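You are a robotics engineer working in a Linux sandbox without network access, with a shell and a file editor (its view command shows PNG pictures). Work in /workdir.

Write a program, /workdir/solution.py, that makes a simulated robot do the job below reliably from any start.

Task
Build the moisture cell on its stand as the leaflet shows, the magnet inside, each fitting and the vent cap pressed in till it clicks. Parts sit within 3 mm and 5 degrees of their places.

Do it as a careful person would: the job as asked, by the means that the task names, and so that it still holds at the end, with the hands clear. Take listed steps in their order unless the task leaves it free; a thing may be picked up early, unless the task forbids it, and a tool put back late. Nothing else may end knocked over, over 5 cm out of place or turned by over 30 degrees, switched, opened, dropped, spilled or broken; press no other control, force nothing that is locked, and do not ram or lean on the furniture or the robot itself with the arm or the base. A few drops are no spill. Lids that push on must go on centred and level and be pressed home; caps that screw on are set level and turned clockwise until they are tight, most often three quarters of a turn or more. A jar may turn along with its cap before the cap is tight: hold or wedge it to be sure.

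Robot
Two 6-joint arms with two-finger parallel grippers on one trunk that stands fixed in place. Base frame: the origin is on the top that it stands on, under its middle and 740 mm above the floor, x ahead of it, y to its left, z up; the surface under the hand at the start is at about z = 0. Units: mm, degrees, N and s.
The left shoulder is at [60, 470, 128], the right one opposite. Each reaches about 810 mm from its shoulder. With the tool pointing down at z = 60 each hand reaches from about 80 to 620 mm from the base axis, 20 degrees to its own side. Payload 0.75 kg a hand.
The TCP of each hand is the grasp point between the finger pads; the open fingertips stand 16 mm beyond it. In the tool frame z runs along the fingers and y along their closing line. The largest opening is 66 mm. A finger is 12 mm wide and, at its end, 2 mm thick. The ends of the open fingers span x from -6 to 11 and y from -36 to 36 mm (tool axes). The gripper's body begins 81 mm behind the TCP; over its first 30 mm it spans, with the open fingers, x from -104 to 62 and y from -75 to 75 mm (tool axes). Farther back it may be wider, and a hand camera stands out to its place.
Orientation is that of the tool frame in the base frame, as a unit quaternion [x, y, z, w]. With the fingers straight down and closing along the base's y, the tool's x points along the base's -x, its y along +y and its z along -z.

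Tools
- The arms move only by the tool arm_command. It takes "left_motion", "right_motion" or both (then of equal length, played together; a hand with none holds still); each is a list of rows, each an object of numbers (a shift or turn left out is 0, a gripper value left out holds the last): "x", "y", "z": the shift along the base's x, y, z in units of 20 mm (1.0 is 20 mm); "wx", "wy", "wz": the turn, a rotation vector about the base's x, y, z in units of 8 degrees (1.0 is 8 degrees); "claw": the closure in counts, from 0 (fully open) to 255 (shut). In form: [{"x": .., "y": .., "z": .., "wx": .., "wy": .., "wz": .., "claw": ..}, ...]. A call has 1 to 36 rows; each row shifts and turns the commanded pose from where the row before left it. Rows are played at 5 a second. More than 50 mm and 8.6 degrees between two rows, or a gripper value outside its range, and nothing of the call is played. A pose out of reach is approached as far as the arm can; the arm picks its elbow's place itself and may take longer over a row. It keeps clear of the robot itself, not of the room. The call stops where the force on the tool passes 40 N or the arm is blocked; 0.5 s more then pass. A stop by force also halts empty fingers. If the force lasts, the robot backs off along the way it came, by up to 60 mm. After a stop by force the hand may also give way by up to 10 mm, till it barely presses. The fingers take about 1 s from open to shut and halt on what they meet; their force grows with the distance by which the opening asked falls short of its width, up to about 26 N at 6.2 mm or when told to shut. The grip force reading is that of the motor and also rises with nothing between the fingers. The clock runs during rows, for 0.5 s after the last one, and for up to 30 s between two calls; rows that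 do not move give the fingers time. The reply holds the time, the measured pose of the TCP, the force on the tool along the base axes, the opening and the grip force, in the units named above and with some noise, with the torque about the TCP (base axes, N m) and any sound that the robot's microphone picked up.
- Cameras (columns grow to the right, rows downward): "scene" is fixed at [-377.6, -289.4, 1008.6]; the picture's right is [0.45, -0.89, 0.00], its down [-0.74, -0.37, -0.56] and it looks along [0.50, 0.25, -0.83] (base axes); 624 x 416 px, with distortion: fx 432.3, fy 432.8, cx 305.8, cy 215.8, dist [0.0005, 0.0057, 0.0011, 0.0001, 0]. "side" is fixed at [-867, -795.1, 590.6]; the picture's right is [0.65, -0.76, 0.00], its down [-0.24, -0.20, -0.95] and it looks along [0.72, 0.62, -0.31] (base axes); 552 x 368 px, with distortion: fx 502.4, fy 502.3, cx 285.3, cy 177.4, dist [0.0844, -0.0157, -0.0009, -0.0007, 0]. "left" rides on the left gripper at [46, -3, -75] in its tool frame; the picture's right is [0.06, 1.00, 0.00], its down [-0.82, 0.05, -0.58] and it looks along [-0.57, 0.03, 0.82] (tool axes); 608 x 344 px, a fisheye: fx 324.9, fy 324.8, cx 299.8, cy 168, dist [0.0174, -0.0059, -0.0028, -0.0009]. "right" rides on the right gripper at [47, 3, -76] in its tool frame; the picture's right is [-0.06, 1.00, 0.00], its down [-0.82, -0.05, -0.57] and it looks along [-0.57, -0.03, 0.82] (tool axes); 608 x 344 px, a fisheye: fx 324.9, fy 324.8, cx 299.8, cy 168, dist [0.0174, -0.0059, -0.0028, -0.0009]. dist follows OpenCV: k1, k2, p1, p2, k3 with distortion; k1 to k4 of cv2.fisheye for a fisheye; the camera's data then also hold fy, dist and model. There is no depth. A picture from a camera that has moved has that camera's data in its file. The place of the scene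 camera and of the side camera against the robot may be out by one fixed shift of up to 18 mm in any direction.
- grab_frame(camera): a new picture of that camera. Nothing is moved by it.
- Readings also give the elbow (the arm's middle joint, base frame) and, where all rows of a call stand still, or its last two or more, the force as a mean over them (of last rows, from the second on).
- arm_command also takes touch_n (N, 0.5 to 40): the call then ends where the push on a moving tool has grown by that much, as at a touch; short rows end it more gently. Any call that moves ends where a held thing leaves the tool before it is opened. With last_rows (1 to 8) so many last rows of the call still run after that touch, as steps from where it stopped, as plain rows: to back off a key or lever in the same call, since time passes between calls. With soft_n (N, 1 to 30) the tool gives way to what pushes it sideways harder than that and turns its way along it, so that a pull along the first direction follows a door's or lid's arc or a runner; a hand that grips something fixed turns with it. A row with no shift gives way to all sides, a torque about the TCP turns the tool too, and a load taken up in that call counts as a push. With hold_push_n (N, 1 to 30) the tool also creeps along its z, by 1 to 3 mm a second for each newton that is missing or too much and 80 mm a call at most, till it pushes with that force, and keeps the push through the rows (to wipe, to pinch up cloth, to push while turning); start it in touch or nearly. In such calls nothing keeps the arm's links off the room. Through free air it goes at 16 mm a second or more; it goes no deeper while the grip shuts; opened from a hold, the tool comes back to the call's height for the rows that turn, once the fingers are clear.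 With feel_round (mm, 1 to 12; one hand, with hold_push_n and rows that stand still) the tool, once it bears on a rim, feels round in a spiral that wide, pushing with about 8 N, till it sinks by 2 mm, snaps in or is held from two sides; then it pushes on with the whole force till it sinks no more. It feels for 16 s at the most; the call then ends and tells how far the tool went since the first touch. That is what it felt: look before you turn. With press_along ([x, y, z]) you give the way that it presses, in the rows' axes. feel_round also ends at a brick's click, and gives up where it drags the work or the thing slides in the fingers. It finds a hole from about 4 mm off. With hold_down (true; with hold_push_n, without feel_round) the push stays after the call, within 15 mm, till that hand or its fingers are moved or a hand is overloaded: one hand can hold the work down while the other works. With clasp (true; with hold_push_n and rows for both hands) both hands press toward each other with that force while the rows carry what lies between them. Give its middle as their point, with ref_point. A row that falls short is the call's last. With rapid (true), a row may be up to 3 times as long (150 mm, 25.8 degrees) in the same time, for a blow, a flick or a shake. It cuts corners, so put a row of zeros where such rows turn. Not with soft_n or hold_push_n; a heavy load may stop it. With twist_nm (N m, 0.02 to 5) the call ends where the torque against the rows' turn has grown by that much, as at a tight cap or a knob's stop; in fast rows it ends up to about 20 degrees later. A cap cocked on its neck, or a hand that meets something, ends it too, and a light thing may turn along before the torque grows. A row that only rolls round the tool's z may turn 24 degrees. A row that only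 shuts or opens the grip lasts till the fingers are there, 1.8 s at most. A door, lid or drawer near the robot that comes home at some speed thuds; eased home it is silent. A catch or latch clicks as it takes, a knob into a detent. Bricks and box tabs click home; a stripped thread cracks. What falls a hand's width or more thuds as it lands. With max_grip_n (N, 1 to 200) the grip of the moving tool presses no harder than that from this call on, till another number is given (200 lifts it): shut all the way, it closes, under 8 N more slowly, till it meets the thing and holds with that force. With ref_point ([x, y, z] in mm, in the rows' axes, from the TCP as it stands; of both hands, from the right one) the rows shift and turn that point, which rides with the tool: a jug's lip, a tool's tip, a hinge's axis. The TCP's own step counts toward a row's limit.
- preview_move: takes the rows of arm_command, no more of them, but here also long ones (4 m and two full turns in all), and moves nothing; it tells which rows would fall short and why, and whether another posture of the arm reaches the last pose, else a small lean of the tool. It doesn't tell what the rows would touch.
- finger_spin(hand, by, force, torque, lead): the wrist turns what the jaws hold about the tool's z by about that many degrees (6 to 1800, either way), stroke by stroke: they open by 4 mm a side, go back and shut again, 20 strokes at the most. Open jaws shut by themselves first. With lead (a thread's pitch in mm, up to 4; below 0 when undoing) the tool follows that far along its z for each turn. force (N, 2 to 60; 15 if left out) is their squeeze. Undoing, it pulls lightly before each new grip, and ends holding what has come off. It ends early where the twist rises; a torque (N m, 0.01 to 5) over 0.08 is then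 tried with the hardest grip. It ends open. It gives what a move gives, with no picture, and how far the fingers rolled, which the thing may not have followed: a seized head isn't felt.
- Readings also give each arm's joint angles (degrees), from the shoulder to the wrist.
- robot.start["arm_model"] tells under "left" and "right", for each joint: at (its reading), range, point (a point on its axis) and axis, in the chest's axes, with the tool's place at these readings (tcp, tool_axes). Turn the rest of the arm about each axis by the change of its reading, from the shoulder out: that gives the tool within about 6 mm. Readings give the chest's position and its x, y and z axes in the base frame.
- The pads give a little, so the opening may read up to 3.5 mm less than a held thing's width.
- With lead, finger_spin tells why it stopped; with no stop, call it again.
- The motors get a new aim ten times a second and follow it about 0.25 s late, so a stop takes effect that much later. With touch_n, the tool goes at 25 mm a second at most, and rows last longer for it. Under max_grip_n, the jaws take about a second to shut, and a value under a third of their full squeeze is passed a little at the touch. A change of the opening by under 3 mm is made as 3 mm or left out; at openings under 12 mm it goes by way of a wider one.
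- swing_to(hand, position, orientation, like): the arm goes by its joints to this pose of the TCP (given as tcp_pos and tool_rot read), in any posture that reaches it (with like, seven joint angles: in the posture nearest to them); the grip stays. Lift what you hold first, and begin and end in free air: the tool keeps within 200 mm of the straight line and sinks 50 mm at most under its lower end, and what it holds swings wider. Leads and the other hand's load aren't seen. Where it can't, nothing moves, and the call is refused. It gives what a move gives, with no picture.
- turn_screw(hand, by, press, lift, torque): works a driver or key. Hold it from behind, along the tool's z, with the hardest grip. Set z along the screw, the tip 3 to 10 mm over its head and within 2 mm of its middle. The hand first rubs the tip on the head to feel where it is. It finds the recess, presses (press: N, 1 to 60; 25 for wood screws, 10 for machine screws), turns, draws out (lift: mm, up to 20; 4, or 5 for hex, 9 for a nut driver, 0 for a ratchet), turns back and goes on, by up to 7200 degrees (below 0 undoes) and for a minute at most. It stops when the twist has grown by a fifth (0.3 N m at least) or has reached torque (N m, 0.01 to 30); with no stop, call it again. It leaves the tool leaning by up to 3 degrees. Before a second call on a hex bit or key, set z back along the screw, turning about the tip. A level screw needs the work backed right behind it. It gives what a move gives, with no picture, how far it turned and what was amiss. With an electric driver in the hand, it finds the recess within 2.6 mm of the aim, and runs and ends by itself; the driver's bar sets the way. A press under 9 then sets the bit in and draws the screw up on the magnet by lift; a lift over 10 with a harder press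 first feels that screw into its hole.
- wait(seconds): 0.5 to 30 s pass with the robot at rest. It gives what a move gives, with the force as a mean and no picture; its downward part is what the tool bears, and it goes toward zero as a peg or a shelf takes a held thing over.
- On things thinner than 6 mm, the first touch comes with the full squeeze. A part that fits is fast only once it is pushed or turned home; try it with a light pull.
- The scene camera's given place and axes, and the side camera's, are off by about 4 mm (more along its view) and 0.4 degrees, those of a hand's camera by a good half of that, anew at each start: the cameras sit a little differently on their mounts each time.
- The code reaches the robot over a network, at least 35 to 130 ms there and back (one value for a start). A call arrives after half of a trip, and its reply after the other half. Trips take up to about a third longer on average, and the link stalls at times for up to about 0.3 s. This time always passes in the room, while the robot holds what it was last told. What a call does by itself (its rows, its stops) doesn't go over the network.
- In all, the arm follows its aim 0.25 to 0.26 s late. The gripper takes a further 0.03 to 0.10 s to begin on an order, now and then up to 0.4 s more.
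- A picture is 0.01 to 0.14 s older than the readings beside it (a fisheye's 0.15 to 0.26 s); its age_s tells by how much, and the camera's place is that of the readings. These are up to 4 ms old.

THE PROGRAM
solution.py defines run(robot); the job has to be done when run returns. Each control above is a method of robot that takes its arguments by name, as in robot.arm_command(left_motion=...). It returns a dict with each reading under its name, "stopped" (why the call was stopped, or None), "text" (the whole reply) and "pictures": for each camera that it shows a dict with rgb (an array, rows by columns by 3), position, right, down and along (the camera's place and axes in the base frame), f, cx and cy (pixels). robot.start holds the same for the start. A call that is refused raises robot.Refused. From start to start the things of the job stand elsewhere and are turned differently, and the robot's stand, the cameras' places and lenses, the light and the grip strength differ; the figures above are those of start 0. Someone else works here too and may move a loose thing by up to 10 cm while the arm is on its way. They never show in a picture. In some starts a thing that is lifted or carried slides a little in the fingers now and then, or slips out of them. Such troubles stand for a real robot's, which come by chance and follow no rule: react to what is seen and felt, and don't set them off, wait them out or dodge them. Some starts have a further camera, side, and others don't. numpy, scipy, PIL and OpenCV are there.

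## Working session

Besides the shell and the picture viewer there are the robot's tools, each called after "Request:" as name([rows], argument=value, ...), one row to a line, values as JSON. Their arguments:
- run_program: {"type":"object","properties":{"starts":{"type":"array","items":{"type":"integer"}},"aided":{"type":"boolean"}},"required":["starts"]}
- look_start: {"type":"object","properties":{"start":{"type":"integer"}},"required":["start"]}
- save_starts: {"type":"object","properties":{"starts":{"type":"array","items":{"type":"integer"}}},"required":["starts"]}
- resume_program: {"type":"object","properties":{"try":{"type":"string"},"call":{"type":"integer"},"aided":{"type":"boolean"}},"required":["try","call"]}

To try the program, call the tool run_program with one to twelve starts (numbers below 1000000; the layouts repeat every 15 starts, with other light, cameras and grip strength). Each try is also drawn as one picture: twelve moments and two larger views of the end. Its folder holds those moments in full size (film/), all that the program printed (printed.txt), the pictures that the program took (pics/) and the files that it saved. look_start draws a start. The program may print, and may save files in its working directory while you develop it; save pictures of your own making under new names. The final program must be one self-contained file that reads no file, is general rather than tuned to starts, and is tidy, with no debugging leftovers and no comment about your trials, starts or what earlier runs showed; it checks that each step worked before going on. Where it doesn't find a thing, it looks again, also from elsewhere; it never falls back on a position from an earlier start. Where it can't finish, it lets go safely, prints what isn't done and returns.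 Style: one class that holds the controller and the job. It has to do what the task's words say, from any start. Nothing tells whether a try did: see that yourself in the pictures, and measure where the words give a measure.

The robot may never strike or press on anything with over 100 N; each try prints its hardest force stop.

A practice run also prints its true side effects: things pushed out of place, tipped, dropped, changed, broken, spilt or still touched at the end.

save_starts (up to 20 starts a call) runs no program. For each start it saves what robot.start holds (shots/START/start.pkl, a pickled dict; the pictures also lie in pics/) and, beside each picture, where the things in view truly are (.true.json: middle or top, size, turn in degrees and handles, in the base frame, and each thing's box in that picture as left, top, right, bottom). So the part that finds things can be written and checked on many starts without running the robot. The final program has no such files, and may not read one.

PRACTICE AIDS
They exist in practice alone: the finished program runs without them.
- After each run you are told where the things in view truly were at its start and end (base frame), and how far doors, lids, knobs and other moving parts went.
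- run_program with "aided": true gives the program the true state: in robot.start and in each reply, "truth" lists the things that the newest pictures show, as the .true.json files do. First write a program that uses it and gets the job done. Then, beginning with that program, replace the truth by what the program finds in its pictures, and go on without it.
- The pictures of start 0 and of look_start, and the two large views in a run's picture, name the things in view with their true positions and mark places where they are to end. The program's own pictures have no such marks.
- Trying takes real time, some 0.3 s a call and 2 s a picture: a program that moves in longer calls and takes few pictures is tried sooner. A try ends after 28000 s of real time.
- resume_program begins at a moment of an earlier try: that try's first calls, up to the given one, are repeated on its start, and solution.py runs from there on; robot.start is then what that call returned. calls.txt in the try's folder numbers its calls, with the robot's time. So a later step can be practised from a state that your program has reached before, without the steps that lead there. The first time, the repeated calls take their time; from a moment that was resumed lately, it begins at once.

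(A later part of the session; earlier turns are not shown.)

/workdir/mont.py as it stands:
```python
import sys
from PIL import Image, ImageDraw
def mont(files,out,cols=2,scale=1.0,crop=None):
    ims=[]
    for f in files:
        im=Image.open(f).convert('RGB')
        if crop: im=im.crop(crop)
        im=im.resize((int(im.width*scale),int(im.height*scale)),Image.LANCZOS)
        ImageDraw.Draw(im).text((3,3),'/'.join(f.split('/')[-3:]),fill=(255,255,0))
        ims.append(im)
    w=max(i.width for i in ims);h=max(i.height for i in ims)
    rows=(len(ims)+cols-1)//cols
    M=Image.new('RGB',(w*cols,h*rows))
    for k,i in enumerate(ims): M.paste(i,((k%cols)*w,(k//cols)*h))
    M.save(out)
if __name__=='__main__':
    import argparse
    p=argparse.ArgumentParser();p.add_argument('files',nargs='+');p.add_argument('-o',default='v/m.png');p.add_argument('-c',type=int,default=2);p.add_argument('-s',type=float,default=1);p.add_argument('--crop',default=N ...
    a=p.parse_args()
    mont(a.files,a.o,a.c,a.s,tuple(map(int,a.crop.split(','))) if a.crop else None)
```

View /workdir/v/a.png

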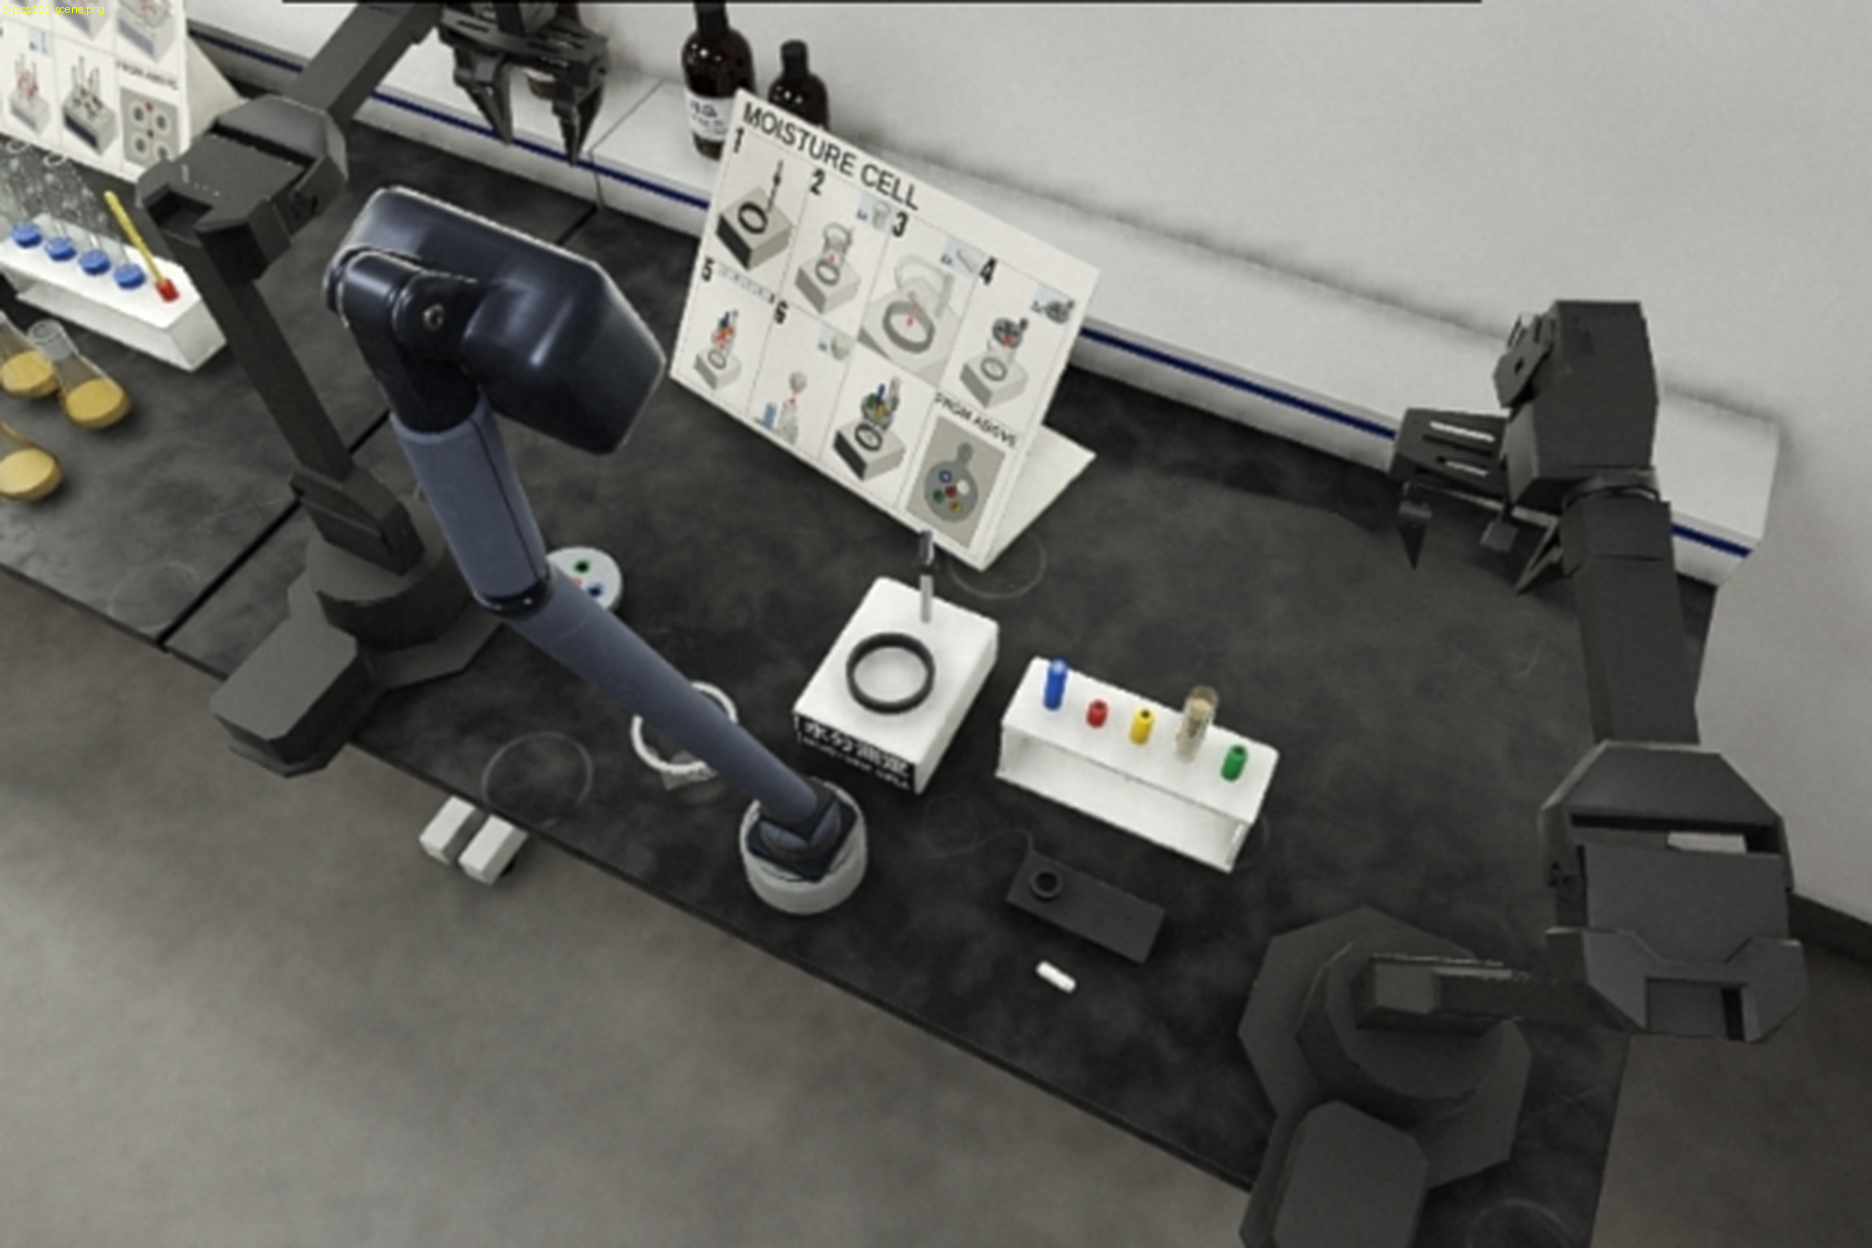

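View /workdir/v/b.png

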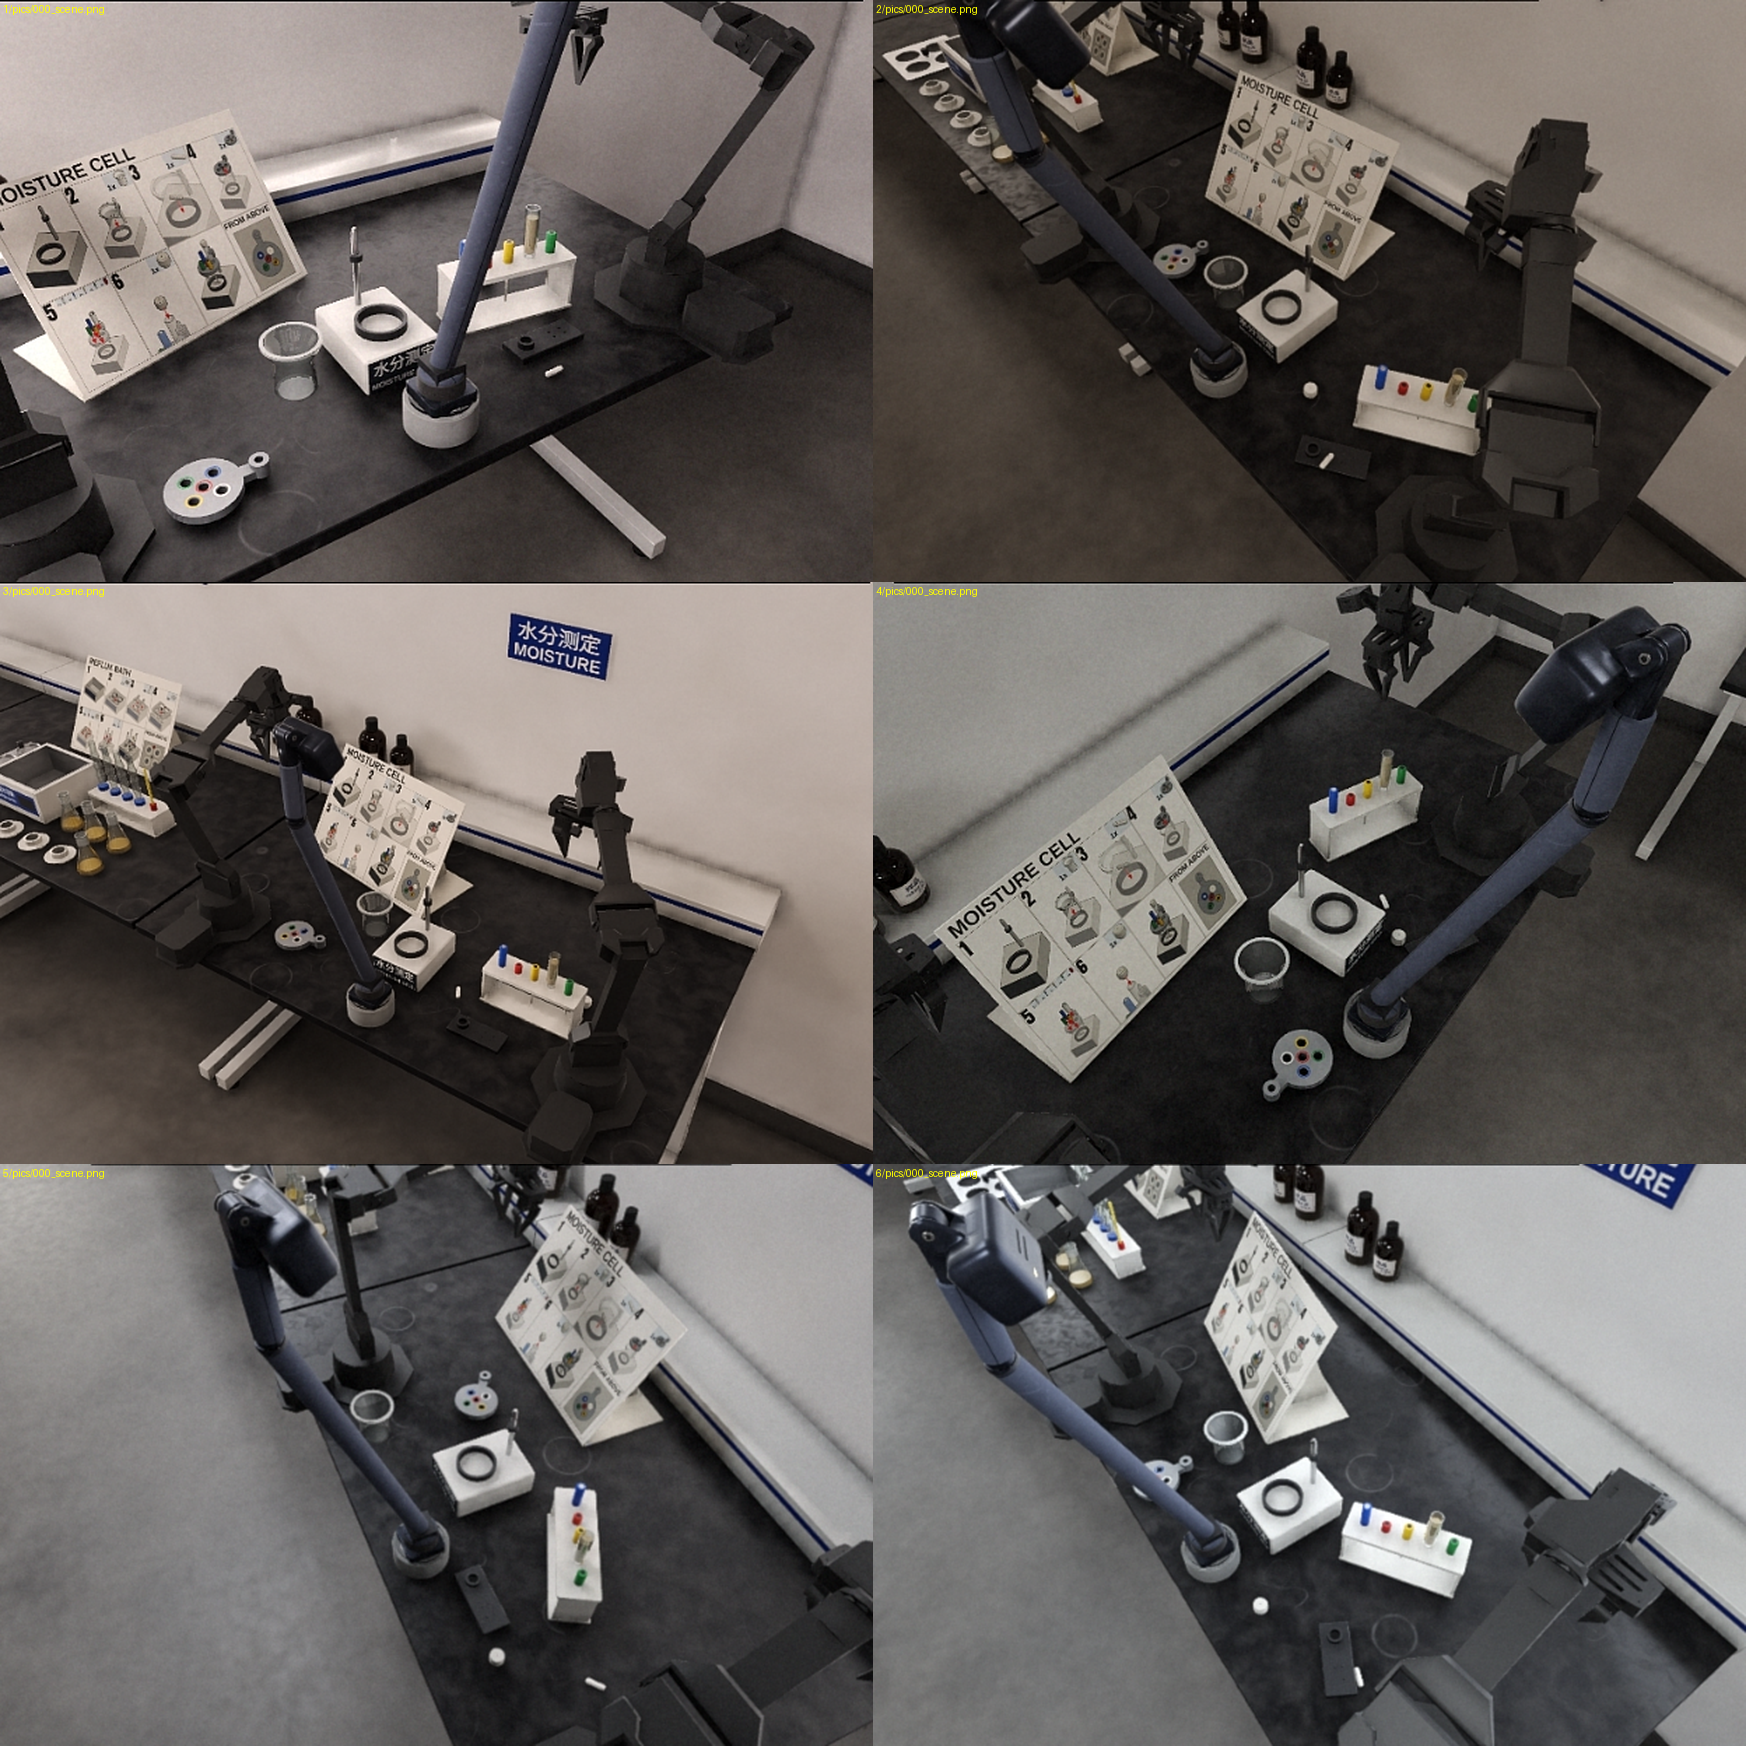

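```bash
cd /workdir; python3 mont.py shots/{7,8,9,10,11,12,13,14}/pics/000_scene.png -c 2 -s 1.2 -o v/b.png; python3 - <<'E'
import pickle,numpy as np
np.set_printoptions(precision=2,suppress=True)
for s in range(15):
    d=pickle.load(open(f'shots/{s}/start.pkl','rb'))
    print(s,d['left_tcp_pos'],d['right_tcp_pos'],d['chest position'], d['arm_model']['left']['point'][1],d['arm_model']['right']['point'][1])
    for c,p in d['pictures'].items(): print('    ',c,p['rgb'].shape,p['position'],p['f'],p['cx'],p['cy'],p['dist'],p['model'])
E
```

```text
0 [396.3, 471.4, 291.3] [281.9, -383.1, 298.6] [0.1, -0.1, 128.0] [60.0, 470.0, 0.0] [60.0, -470.0, 0.0]
     scene (416, 624, 3) [-377.6 -289.4 1008.6] 432.3 305.8 215.8 [0.   0.01 0.   0.   0.  ] radial
     right (344, 608, 3) [ 234.7 -380.2  374.8] 324.9 299.8 168.0 [ 0.02 -0.01 -0.   -0.  ] fisheye
     left (344, 608, 3) [351.1 468.5 368.3] 324.9 299.8 168.0 [ 0.02 -0.01 -0.   -0.  ] fisheye
     side (368, 552, 3) [-867.  -795.1  590.6] 502.4 285.3 177.4 [ 0.08 -0.02 -0.   -0.    0.  ] radial
1 [300.0, 471.4, 323.9] [264.2, -395.8, 324.4] [-0.1, -0.2, 128.1] [60.0, 470.0, 0.0] [60.0, -470.0, 0.0]
     scene (416, 624, 3) [-617.1  415.1  692.1] 536.5 305.8 215.8 [0.   0.01 0.   0.   0.  ] radial
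     right (344, 608, 3) [ 219.7 -392.6  400. ] 324.9 299.8 168.0 [ 0.02 -0.01 -0.   -0.  ] fisheye
     left (344, 608, 3) [254.5 468.9 401.7] 324.9 299.8 168.0 [ 0.02 -0.01 -0.   -0.  ] fisheye
     side (368, 552, 3) [-1289.6   758.4   852.2] 502.4 285.3 177.4 [ 0.08 -0.02 -0.   -0.    0.  ] radial
2 [300.0, 469.5, 324.0] [245.2, -339.7, 360.7] [0.1, 0.1, 128.1] [60.0, 470.0, 0.0] [60.0, -470.0, 0.0]
     scene (416, 624, 3) [-284.3 -520.9  922.9] 409.2 305.8 215.8 [0.   0.01 0.   0.   0.  ] radial
     right (344, 608, 3) [ 200.2 -335.4  436.7] 324.9 299.8 168.0 [ 0.02 -0.01 -0.   -0.  ] fisheye
     left (344, 608, 3) [254.3 466.7 401.9] 324.9 299.8 168.0 [ 0.02 -0.01 -0.   -0.  ] fisheye
     side (368, 552, 3) [630.2 671.8 610. ] 410.8 285.3 177.4 [ 0.08 -0.02 -0.   -0.    0.  ] radial
3 [300.1, 471.0, 323.8] [266.4, -323.6, 369.5] [-0.1, -0.1, 128.0] [60.0, 470.0, 0.0] [60.0, -470.0, 0.0]
     scene (416, 624, 3) [-929.1 -731.8 1270.3] 569.8 305.8 215.8 [0.   0.01 0.   0.   0.  ] radial
     right (344, 608, 3) [ 221.8 -320.3  445.2] 324.9 299.8 168.0 [ 0.02 -0.01 -0.   -0.  ] fisheye
     left (344, 608, 3) [254.7 468.4 401.9] 324.9 299.8 168.0 [ 0.02 -0.01 -0.   -0.  ] fisheye
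     side (368, 552, 3) [-464.8 -628.8  468.8] 502.4 285.3 177.4 [ 0.08 -0.02 -0.   -0.    0.  ] radial
4 [300.0, 469.4, 323.9] [263.8, -404.2, 299.9] [0.1, 0.1, 128.0] [60.0, 470.0, 0.0] [60.0, -470.0, 0.0]
     scene (416, 624, 3) [-228.4  464.4  977.7] 491.6 305.8 215.8 [0.   0.01 0.   0.   0.  ] radial
     right (344, 608, 3) [ 216.5 -401.2  375.9] 324.9 299.8 168.0 [ 0.02 -0.01 -0.   -0.  ] fisheye
     left (344, 608, 3) [254.  466.7 401.1] 324.9 299.8 168.0 [ 0.02 -0.01 -0.   -0.  ] fisheye
     side (368, 552, 3) [-304.  -754.9  545. ] 502.4 285.3 177.4 [ 0.08 -0.02 -0.   -0.    0.  ] radial
5 [396.5, 469.6, 291.9] [348.2, -451.9, 297.9] [0.1, -0.1, 127.8] [60.0, 470.0, 0.0] [60.0, -470.0, 0.0]
     scene (416, 624, 3) [-201.7 -511.5 1037.7] 453.2 305.8 215.8 [0.   0.01 0.   0.   0.  ] radial
     right (344, 608, 3) [ 302.2 -447.9  374.2] 324.9 299.8 168.0 [ 0.02 -0.01 -0.   -0.  ] fisheye
     left (344, 608, 3) [350.9 467.3 369.4] 324.9 299.8 168.0 [ 0.02 -0.01 -0.   -0.  ] fisheye
     side (368, 552, 3) [-559.1  688.7  588.8] 474.6 285.3 177.4 [ 0.08 -0.02 -0.   -0.    0.  ] radial
6 [300.3, 471.1, 324.4] [283.9, -441.5, 299.3] [0.2, -0.1, 127.9] [60.0, 470.0, 0.0] [60.0, -470.0, 0.0]
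     scene (416, 624, 3) [-161.6 -527.1  992.5] 429.6 305.8 215.8 [0.   0.01 0.   0.   0.  ] radial
     right (344, 608, 3) [ 238.7 -437.9  375.4] 324.9 299.8 168.0 [ 0.02 -0.01 -0.   -0.  ] fisheye
     left (344, 608, 3) [254.3 468.8 401.6] 324.9 299.8 168.0 [ 0.02 -0.01 -0.   -0.  ] fisheye
     side (368, 552, 3) [-612.3 -637.   393.2] 502.4 285.3 177.4 [ 0.08 -0.02 -0.   -0.    0.  ] radial
7 [396.5, 470.0, 290.8] [322.0, -267.0, 297.7] [-0.0, -0.0, 128.0] [60.0, 470.0, 0.0] [60.0, -470.0, 0.0]
     scene (416, 624, 3) [-479.3 -414.3 1272.9] 551.5 305.8 215.8 [0.   0.01 0.   0.   0.  ] radial
     right (344, 608, 3) [ 276.7 -264.3  373.7] 324.9 299.8 168.0 [ 0.02 -0.01 -0.   -0.  ] fisheye
     left (344, 608, 3) [351.  466.8 368.1] 324.9 299.8 168.0 [ 0.02 -0.01 -0.   -0.  ] fisheye
     side (368, 552, 3) [-416.9 -661.6  422. ] 457.5 285.3 177.4 [ 0.08 -0.02 -0.   -0.    0.  ] radial
8 [268.6, 108.0, 296.8] [275.0, -87.7, 296.7] [0.0, -0.1, 128.2] [60.0, 470.0, 0.0] [60.0, -470.0, 0.0]
     scene (416, 624, 3) [-388.3 -566.3 1164.4] 569.8 305.8 215.8 [0.   0.01 0.   0.   0.  ] radial
     right (344, 608, 3) [227.7 -84.5 372.4] 324.9 299.8 168.0 [ 0.02 -0.01 -0.   -0.  ] fisheye
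     left (344, 608, 3) [222.4 103.8 374. ] 324.9 299.8 168.0 [ 0.02 -0.01 -0.   -0.  ] fisheye
     side (368, 552, 3) [-347.5 -625.5  506.9] 502.4 285.3 177.4 [ 0.08 -0.02 -0.   -0.    0.  ] radial
9 [396.5, 471.3, 290.4] [286.4, -208.1, 297.8] [-0.1, -0.1, 128.1] [60.0, 470.0, 0.0] [60.0, -470.0, 0.0]
     scene (416, 624, 3) [-240.6 -512.4  738.7] 464.6 305.8 215.8 [0.   0.01 0.   0.   0.  ] radial
     right (344, 608, 3) [ 240.8 -205.7  373.9] 324.9 299.8 168.0 [ 0.02 -0.01 -0.   -0.  ] fisheye
     left (344, 608, 3) [351.2 468.7 368. ] 324.9 299.8 168.0 [ 0.02 -0.01 -0.   -0.  ] fisheye
     side (368, 552, 3) [-449.2  703.6  440.1] 447.6 285.3 177.4 [ 0.08 -0.02 -0.   -0.    0.  ] radial
10 [396.2, 471.5, 290.3] [316.7, -273.5, 298.1] [0.1, 0.0, 127.9] [60.0, 470.0, 0.0] [60.0, -470.0, 0.0]
     scene (416, 624, 3) [-291.9  771.7  740.3] 483.0 305.8 215.8 [0.   0.01 0.   0.   0.  ] radial
     right (344, 608, 3) [ 271.9 -268.8  374.1] 324.9 299.8 168.0 [ 0.02 -0.01 -0.   -0.  ] fisheye
     left (344, 608, 3) [350.8 468.8 368.2] 324.9 299.8 168.0 [ 0.02 -0.01 -0.   -0.  ] fisheye
     side (368, 552, 3) [-720.4 -416.3  402. ] 502.4 285.3 177.4 [ 0.08 -0.02 -0.   -0.    0.  ] radial
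11 [396.3, 470.1, 291.8] [384.8, -432.9, 298.4] [0.1, -0.1, 127.9] [60.0, 470.0, 0.0] [60.0, -470.0, 0.0]
     scene (416, 624, 3) [-353.8  396.4  929.9] 514.5 305.8 215.8 [0.   0.01 0.   0.   0.  ] radial
     right (344, 608, 3) [ 339.1 -428.1  374.2] 324.9 299.8 168.0 [ 0.02 -0.01 -0.   -0.  ] fisheye
     left (344, 608, 3) [350.6 467.5 369.6] 324.9 299.8 168.0 [ 0.02 -0.01 -0.   -0.  ] fisheye
     side (368, 552, 3) [-800.8  831.   562.2] 502.4 285.3 177.4 [ 0.08 -0.02 -0.   -0.    0.  ] radial
12 [300.0, 469.2, 324.7] [298.0, -294.7, 328.9] [0.1, -0.1, 128.0] [60.0, 470.0, 0.0] [60.0, -470.0, 0.0]
     scene (416, 624, 3) [-150.2  890.5 1129.9] 569.8 305.8 215.8 [0.   0.01 0.   0.   0.  ] radial
     right (344, 608, 3) [ 252.1 -292.5  404.7] 324.9 299.8 168.0 [ 0.02 -0.01 -0.   -0.  ] fisheye
     left (344, 608, 3) [254.5 466.2 402.1] 324.9 299.8 168.0 [ 0.02 -0.01 -0.   -0.  ] fisheye
     side (368, 552, 3) [-816.1 -626.7  585.8] 502.4 285.3 177.4 [ 0.08 -0.02 -0.   -0.    0.  ] radial
13 [396.1, 469.4, 291.6] [346.7, -405.1, 298.9] [0.0, -0.1, 128.0] [60.0, 470.0, 0.0] [60.0, -470.0, 0.0]
     scene (416, 624, 3) [-455.8 -599.4  708.8] 569.8 305.8 215.8 [0.   0.01 0.   0.   0.  ] radial
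     right (344, 608, 3) [ 300.2 -403.1  374.9] 324.9 299.8 168.0 [ 0.02 -0.01 -0.   -0.  ] fisheye
     left (344, 608, 3) [350.7 466.2 369.4] 324.9 299.8 168.0 [ 0.02 -0.01 -0.   -0.  ] fisheye
     side (368, 552, 3) [-1124.5  -980.8   887. ] 502.4 285.3 177.4 [ 0.08 -0.02 -0.   -0.    0.  ] radial
14 [311.3, 168.7, 297.0] [281.3, -59.9, 296.0] [0.0, 0.0, 128.0] [60.0, 470.0, 0.0] [60.0, -470.0, 0.0]
     scene (416, 624, 3) [-323.6 -472.3  782.6] 569.8 305.8 215.8 [0.   0.01 0.   0.   0.  ] radial
     right (344, 608, 3) [236.8 -56.1 371.8] 324.9 299.8 168.0 [ 0.02 -0.01 -0.   -0.  ] fisheye
     left (344, 608, 3) [265.4 165.1 374.6] 324.9 299.8 168.0 [ 0.02 -0.01 -0.   -0.  ] fisheye
     side (368, 552, 3) [-1182.4  -910.    529.1] 502.4 285.3 177.4 [ 0.08 -0.02 -0.   -0.    0.  ] radial
```

View /workdir/v/b.png

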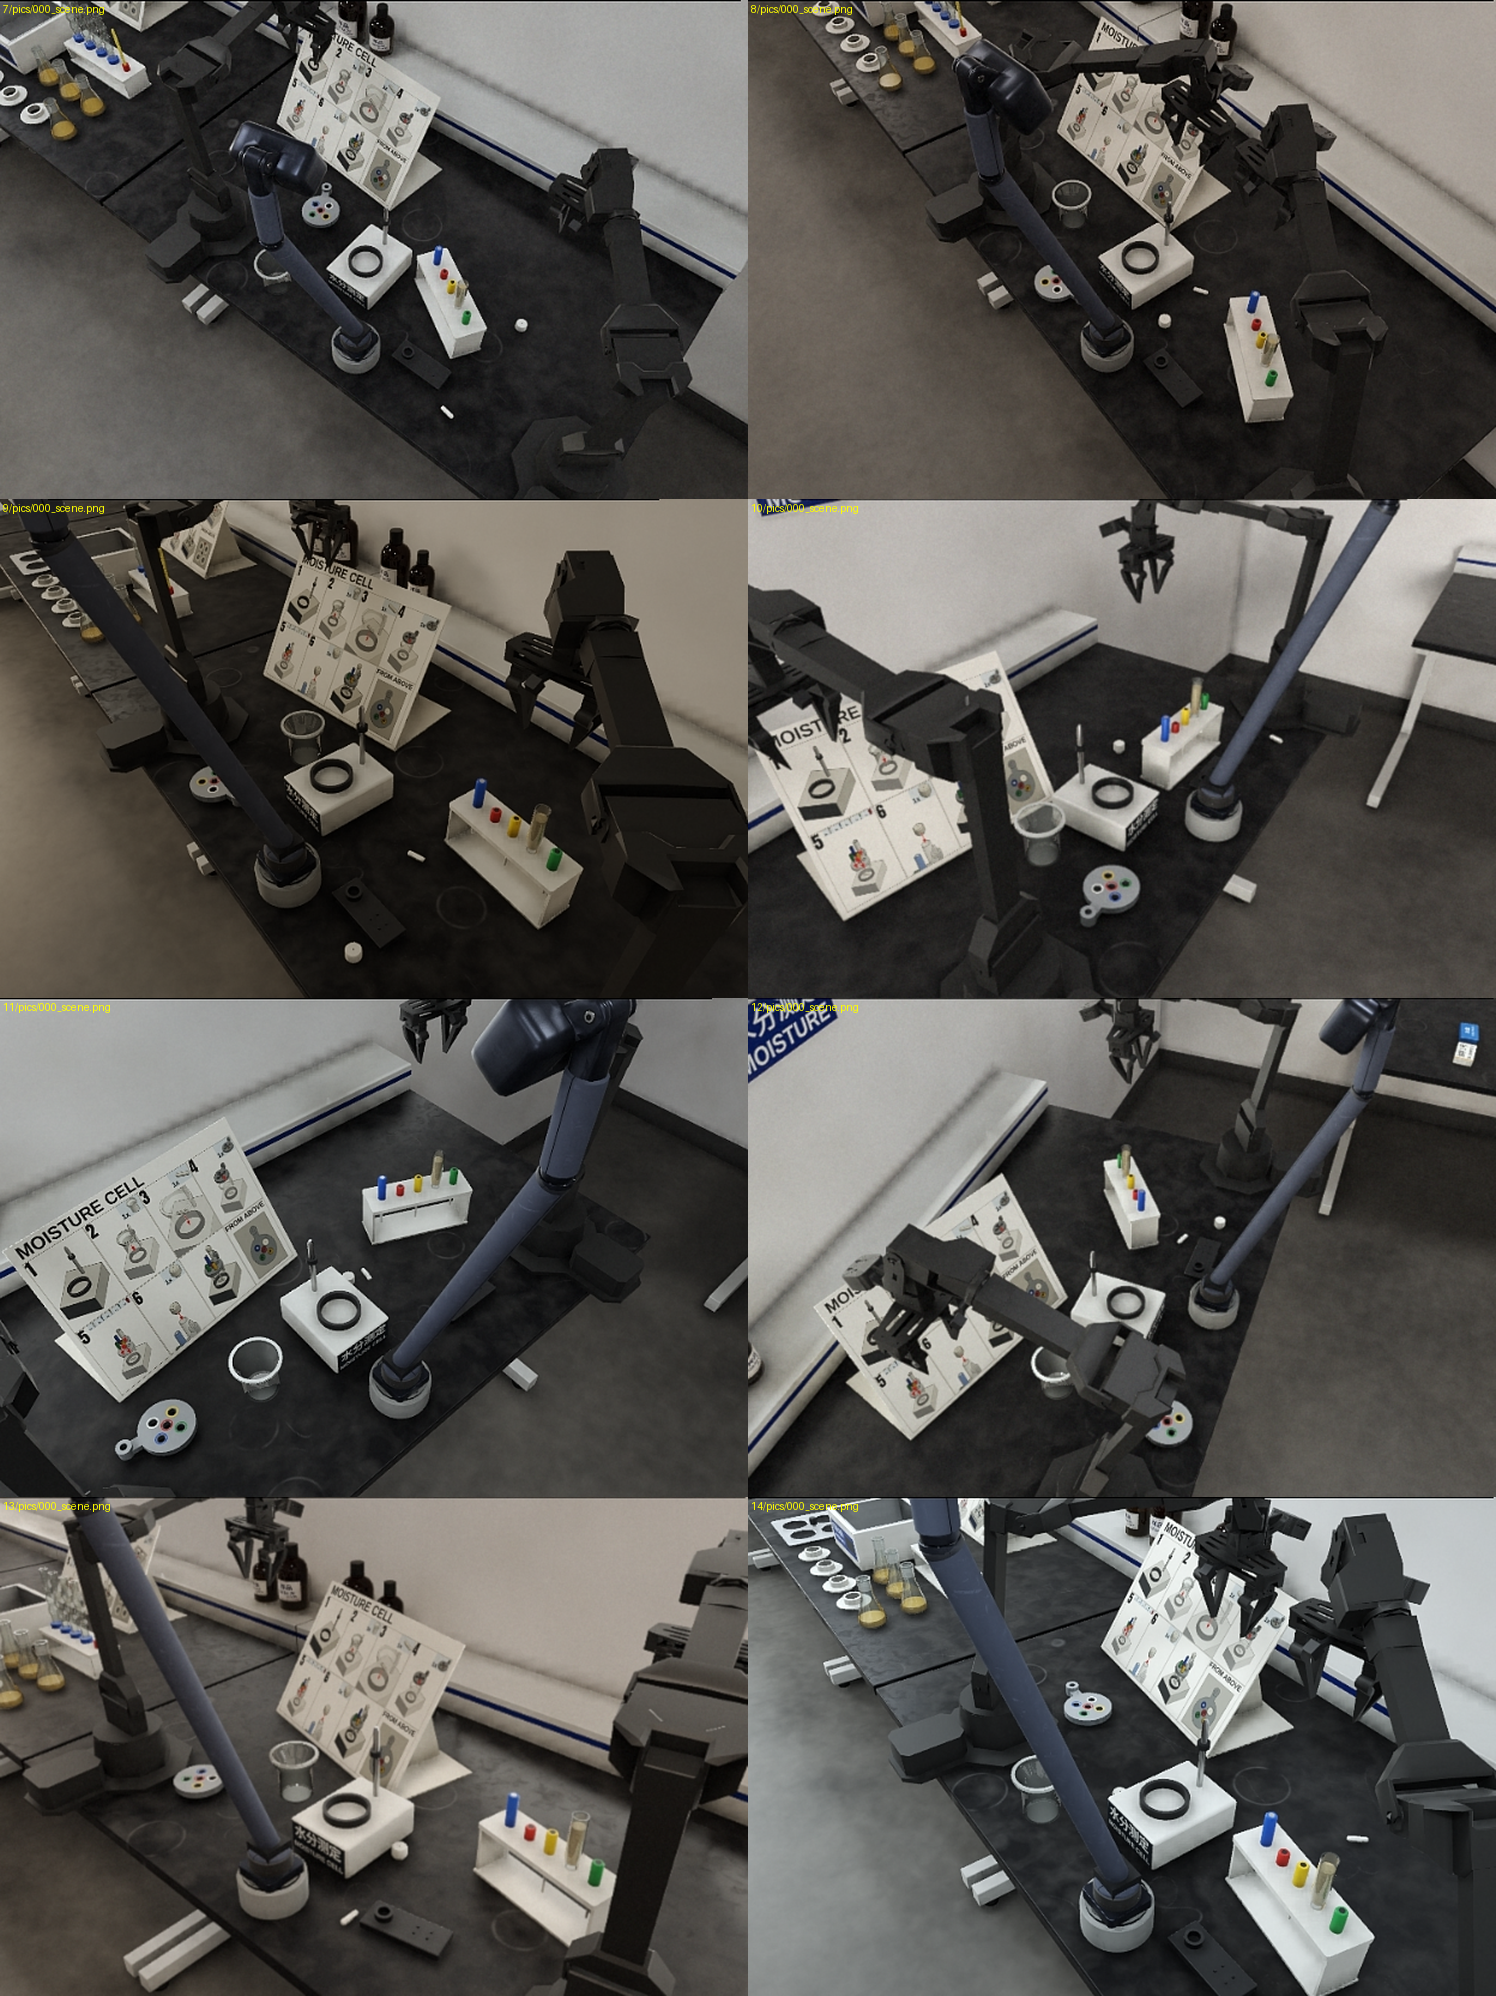

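```bash
cd /workdir; cat > dev.py <<'E'
import numpy as np, pickle, time, os
from scipy.spatial.transform import Rotation as Rot
np.set_printoptions(precision=2,suppress=True,linewidth=160)
DOWN=np.array([[-1,0,0],[0,1,0],[0,0,-1.]])
def rz(a): return Rot.from_euler('z',a,degrees=True).as_matrix()
def ry(a): return Rot.from_euler('y',a,degrees=True).as_matrix()
def rx(a): return Rot.from_euler('x',a,degrees=True).as_matrix()
def ori(yaw,pitch=0):
    "yaw: heading of tool -x; pitch>0: fingers lean forward along the heading"
    return rz(yaw)@ry(-pitch)@DOWN
class Dev:
    def __init__(s,robot):
        s.r=robot; s.last=robot.start; s.log=[]
        s.cmd={h:s.pose(h) for h in('left','right')}
    def pose(s,h):
        return np.array(s.last[h+'_tcp_pos'],float),Rot.from_quat(s.last[h+'_tool_rot']).as_matrix()
    def rows(s,h,p,R,step=40,claw=None,rest=0):
        p0,R0=s.cmd[h]
        d=np.array(p,float)-p0; w=Rot.from_matrix(R@R0.T).as_rotvec(degrees=True)
        n=int(max(1,np.ceil(np.linalg.norm(d)/step),np.ceil(np.linalg.norm(w)/8)))
        row=dict(zip(('x','y','z','wx','wy','wz'),map(float,list(d/n/20)+list(w/n/8))))
        if claw is not None: row['claw']=claw
        return [dict(row) for _ in range(n)]+[{'x':0.0}]*rest
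    def go(s,h,p,R=None,step=40,claw=None,rest=0,quiet=False,**kw):
        if R is None: R=s.cmd[h][1]
        rows=s.rows(h,p,R,step,claw,rest)
        t=time.time()
        while rows:
            s.last=s.r.arm_command(**{h+'_motion':rows[:36]},**kw); rows=rows[36:]
        s.cmd[h]=(np.array(p,float),R)
        pm,Rm=s.pose(h)
        if not quiet: print(h,'go',np.array(p),'err',pm-p,Rot.from_matrix(Rm@R.T).as_rotvec(degrees=True),'F',s.last[h+'_ft_force'],'op',s.last[h+'_opening'],'stop',s.last['stopped'],'t',s.last['time_s'],'pics',list(s.last.get('pictures',{})),'%.1fs'%(time.time()-t))
        return s.last
    def snap(s,cam,tag=''):
        t=time.time()
        r=s.r.grab_frame(camera=cam)
        s.log.append(dict(tag=tag,cam=cam,pic=r['pictures'][cam],read={k:v for k,v in s.last.items() if k not in('pictures','text')},truth=r.get('truth')))
        return r
    def save(s,name='log.pkl'):
        pickle.dump(s.log,open(name,'wb'))
E
cat > solution.py <<'E'
import sys,os
print(os.getcwd(),os.listdir('.'),sys.path)
sys.path.insert(0,'/workdir')
from dev import *
def run(robot):
    d=Dev(robot)
    print([m for m in dir(robot) if not m.startswith('_')])
    r=d.go('left',[300,400,324],ori(0))
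    print(r['text']); print(list(r))
    t=time.time(); r=d.snap('left'); print(time.time()-t); print(r['text']); print(list(r))
    # leaflet (451,220) yaw -70 -> faces heading 20
    for p in ([290,270,250],[290,170,250],[330,80,250],[250,260,150],[270,170,150],[300,90,150]):
        d.go('left',[p[0]-40,p[1],p[2]+20],ori(20,10),rest=2); d.snap('left','leaf')
    d.go('left',[200,250,250],ori(0,0),rest=2)
    d.save()
E
```

```text
(no output)
```

Request:
run_program(starts=[1], aided=true)

```text
start 1: the program ran to its end; ended at 14 s after 15 calls; force stops 0; side effects: none; picture: runs/003_start1/film.png
truly, at the start (base frame, mm): titration vessel middle [162.0, 133.0, 43.0], turned -59.0 degrees; cell lid middle [39.0, 287.0, 14.0], turned 179.0 degrees; stirring magnet middle [-3.0, -192.0, 4.0], turned 91.0 degrees; septum stopper middle [169.0, -194.0, 96.0], turned 82.0 degrees; dosing tip middle [153.0, -306.0, 78.0], turned 82.0 degrees; drain tip middle [163.0, -231.0, 72.0], turned 82.0 degrees; platinum electrode middle [174.0, -157.0, 85.0], turned 82.0 degrees; drying tube middle [158.0, -269.0, 128.0], turned 82.0 degrees; vent cap middle [246.0, -259.0, 12.0], turned 63.0 degrees; fitting holder middle [163.0, -231.0, 46.0], turned -98.0 degrees; leaflet middle [451.0, 220.0, 133.0], turned -70.0 degrees; small parts holder middle [60.0, -225.0, 11.0], turned -90.0 degrees; bottle cap middle [725.0, 507.0, 227.0], turned -93.0 degrees
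truly, at the end (base frame, mm): titration vessel middle [162.0, 133.0, 43.0], turned -59.0 degrees; cell lid middle [39.0, 287.0, 14.0], turned 179.0 degrees; stirring magnet middle [-3.0, -192.0, 4.0], turned 91.0 degrees; septum stopper middle [169.0, -194.0, 96.0], turned 82.0 degrees; dosing tip middle [153.0, -306.0, 78.0], turned 82.0 degrees; drain tip middle [163.0, -231.0, 72.0], turned 82.0 degrees; platinum electrode middle [174.0, -157.0, 85.0], turned 82.0 degrees; drying tube middle [158.0, -269.0, 128.0], turned 82.0 degrees; vent cap middle [246.0, -259.0, 12.0], turned 63.0 degrees; leaflet middle [451.0, 220.0, 133.0], turned -70.0 degrees; fitting holder middle [163.0, -231.0, 46.0], turned -98.0 degrees; small parts holder middle [60.0, -225.0, 11.0], turned -90.0 degrees
['Refused', 'start']
left go [300 400 324] err [-1.6  2.2 -2.3] [ 0.23  0.   -0.23] F [-1.3, 0.7, -1.1] op 66.0 stop None t 1.0 pics [] 0.4s
time_s: 1.0
left_tcp_pos: [298.4, 402.2, 321.7]
left_tool_rot: [0.002, 1.0, 0.002, 0.0]
left_ft_force: [-1.3, 0.7, -1.1]
left_wrist_torque: [0.0, 0.1, -0.06]
left_opening: 66.0
left_grasp_force: 0.2
left_joint angles: [16.0, -18.4, 0.0, 90.9, -0.2, 107.5, 15.7]
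left_elbow: [22.9, 480.0, 432.1]
right_tcp_pos: [263.9, -396.0, 324.4]
right_tool_rot: [0.0, 1.0, -0.004, -0.007]
right_ft_force: [-0.5, -1.1, -1.5]
right_wrist_torque: [0.1, -0.08, 0.04]
right_opening: 66.0
right_grasp_force: 0.1
right_joint angles: [20.1, -23.3, 0.0, 94.4, -0.1, 109.8, 20.0]
right_elbow: [-0.2, -492.0, 427.0]
left joints allow a turn about the tool's z of: [190.0, -150.0]
chest position: [-0.1, -0.2, 128.1]
chest axes: [[1.0, 0.0, 0.0], [0.0, 1.0, 0.0], [0.0, 0.0, 1.0]]
['stopped', 'text', 'time_s', 'left_tcp_pos', 'left_tool_rot', 'left_ft_force', 'left_wrist_torque', 'left_opening', 'left_grasp_force', 'left_joint angles', 'left_elbow', 'right_tcp_pos', 'right_tool_rot', 'right_ft_force', 'right_wrist_torque', 'right_opening', 'right_grasp_force', 'right_joint angles', 'right_elbow', "left joints allow a turn about the tool's z of", 'chest position', 'chest axes', 'truth', 'pictures']
0.6912312507629395
taken
['stopped', 'text', 'taken', 'truth', 'pictures']
left go [250 270 270] err [0.3 0.3 0.6] [ 0.45 -0.52 -0.32] F [0.3, -0.5, 3.1] op 66.0 stop None t 3.0 pics [] 0.8s
left go [250 170 270] err [-1.1  1.9 -4.1] [ 1.4  -0.01 -0.11] F [-2.1, 4.9, -4.3] op 66.0 stop None t 4.7 pics [] 0.7s
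left go [290  80 270] err [-0.4  0.8 -5.3] [ 1.49 -0.12  0.37] F [-3.5, 7.4, -4.8] op 66.0 stop None t 6.4 pics [] 0.7s
left go [210 260 170] err [-1.  -3.8 -3.3] [ 1.23 -0.14 -0.6 ] F [1.1, -4.8, 1.1] op 66.0 stop None t 8.8 pics [] 1.0s
left go [230 170 170] err [-0.8  3.8 -4.4] [ 1.42 -0.12 -0.11] F [-0.9, 3.8, -2.1] op 66.0 stop None t 10.5 pics [] 0.7s
left go [260  90 170] err [ 2.   3.5 -6.9] [ 1.54 -0.34  0.25] F [-3.7, 5.0, -1.9] op 66.0 stop None t 12.3 pics [] 0.7s
left go [200 250 250] err [ 0.5 -3.7 -3.9] [ 0.92 -0.46 -0.34] F [1.1, -3.3, 2.1] op 66.0 stop None t 14.4 pics [] 0.8s
```

```bash
cd /workdir; ls -R runs/003_start1; head -c 600 runs/003_start1/printed.txt; cat runs/003_start1/calls.txt | head -5; cat > mont2.py <<'E'
import sys,pickle
from PIL import Image, ImageDraw
import argparse
p=argparse.ArgumentParser();p.add_argument('log');p.add_argument('idx',nargs='*',type=int);p.add_argument('-o',default='v/m.png');p.add_argument('-c',type=int,default=2);p.add_argument('-s',type=float,default=1.5);p.add_argument('--crop',default=None);p.add_argument('--norot',action='store_true');p.add_argument('-t',default=None)
a=p.parse_args()
L=pickle.load(open(a.log,'rb'))
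ims=[]
for i in (a.idx or range(len(L))):
    if a.t and not any(t in L[i]['tag'] for t in a.t.split(',')): continue
    im=Image.fromarray(L[i]['pic']['rgb'])
    if a.crop: im=im.crop(tuple(map(int,a.crop.split(','))))
    if L[i]['cam'] in('left','right') and not a.norot: im=im.rotate(180)
    im=im.resize((int(im.width*a.s),int(im.height*a.s)),Image.BICUBIC)
    ImageDraw.Draw(im).text((3,3),f"{i} {L[i]['tag']}",fill=(255,255,0)); ims.append(im)
w=max(i.width for i in ims);h=max(i.height for i in ims)
M=Image.new('RGB',(w*a.c,h*((len(ims)+a.c-1)//a.c)))
for k,i in enumerate(ims): M.paste(i,((k%a.c)*w,(k//a.c)*h))
M.save(a.o)
E
python3 mont2.py runs/003_start1/log.pkl 1 2 3 4 5 6
```

```text
runs/003_start1:
calls.txt
film
film.png
log.pkl
pics
printed.txt
solution.py

runs/003_start1/film:
00_0s.png
01_0s.png
02_6s.png
03_6s.png
04_6s.png
05_6s.png
06_12s.png
07_12s.png
08_12s.png
09_12s.png
10_14s.png
11_14s.png

runs/003_start1/pics:
000_left.json
000_left.png
000_right.json
000_right.png
000_scene.json
000_scene.png
000_side.json
000_side.png
002_left.json
002_left.png
004_left.json
004_left.png
006_left.json
006_left.png
009_left.json
009_left.png
011_left.json
011_left.png
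013_left.json
013_left.png
016_left.json
016_left.png
['Refused', 'start']
left go [300 400 324] err [-1.6  2.2 -2.3] [ 0.23  0.   -0.23] F [-1.3, 0.7, -1.1] op 66.0 stop None t 1.0 pics [] 01 1.0 s arm_command
2 1.1 s grab_frame
3 3.0 s arm_command
4 3.1 s grab_frame
5 4.7 s arm_command
```

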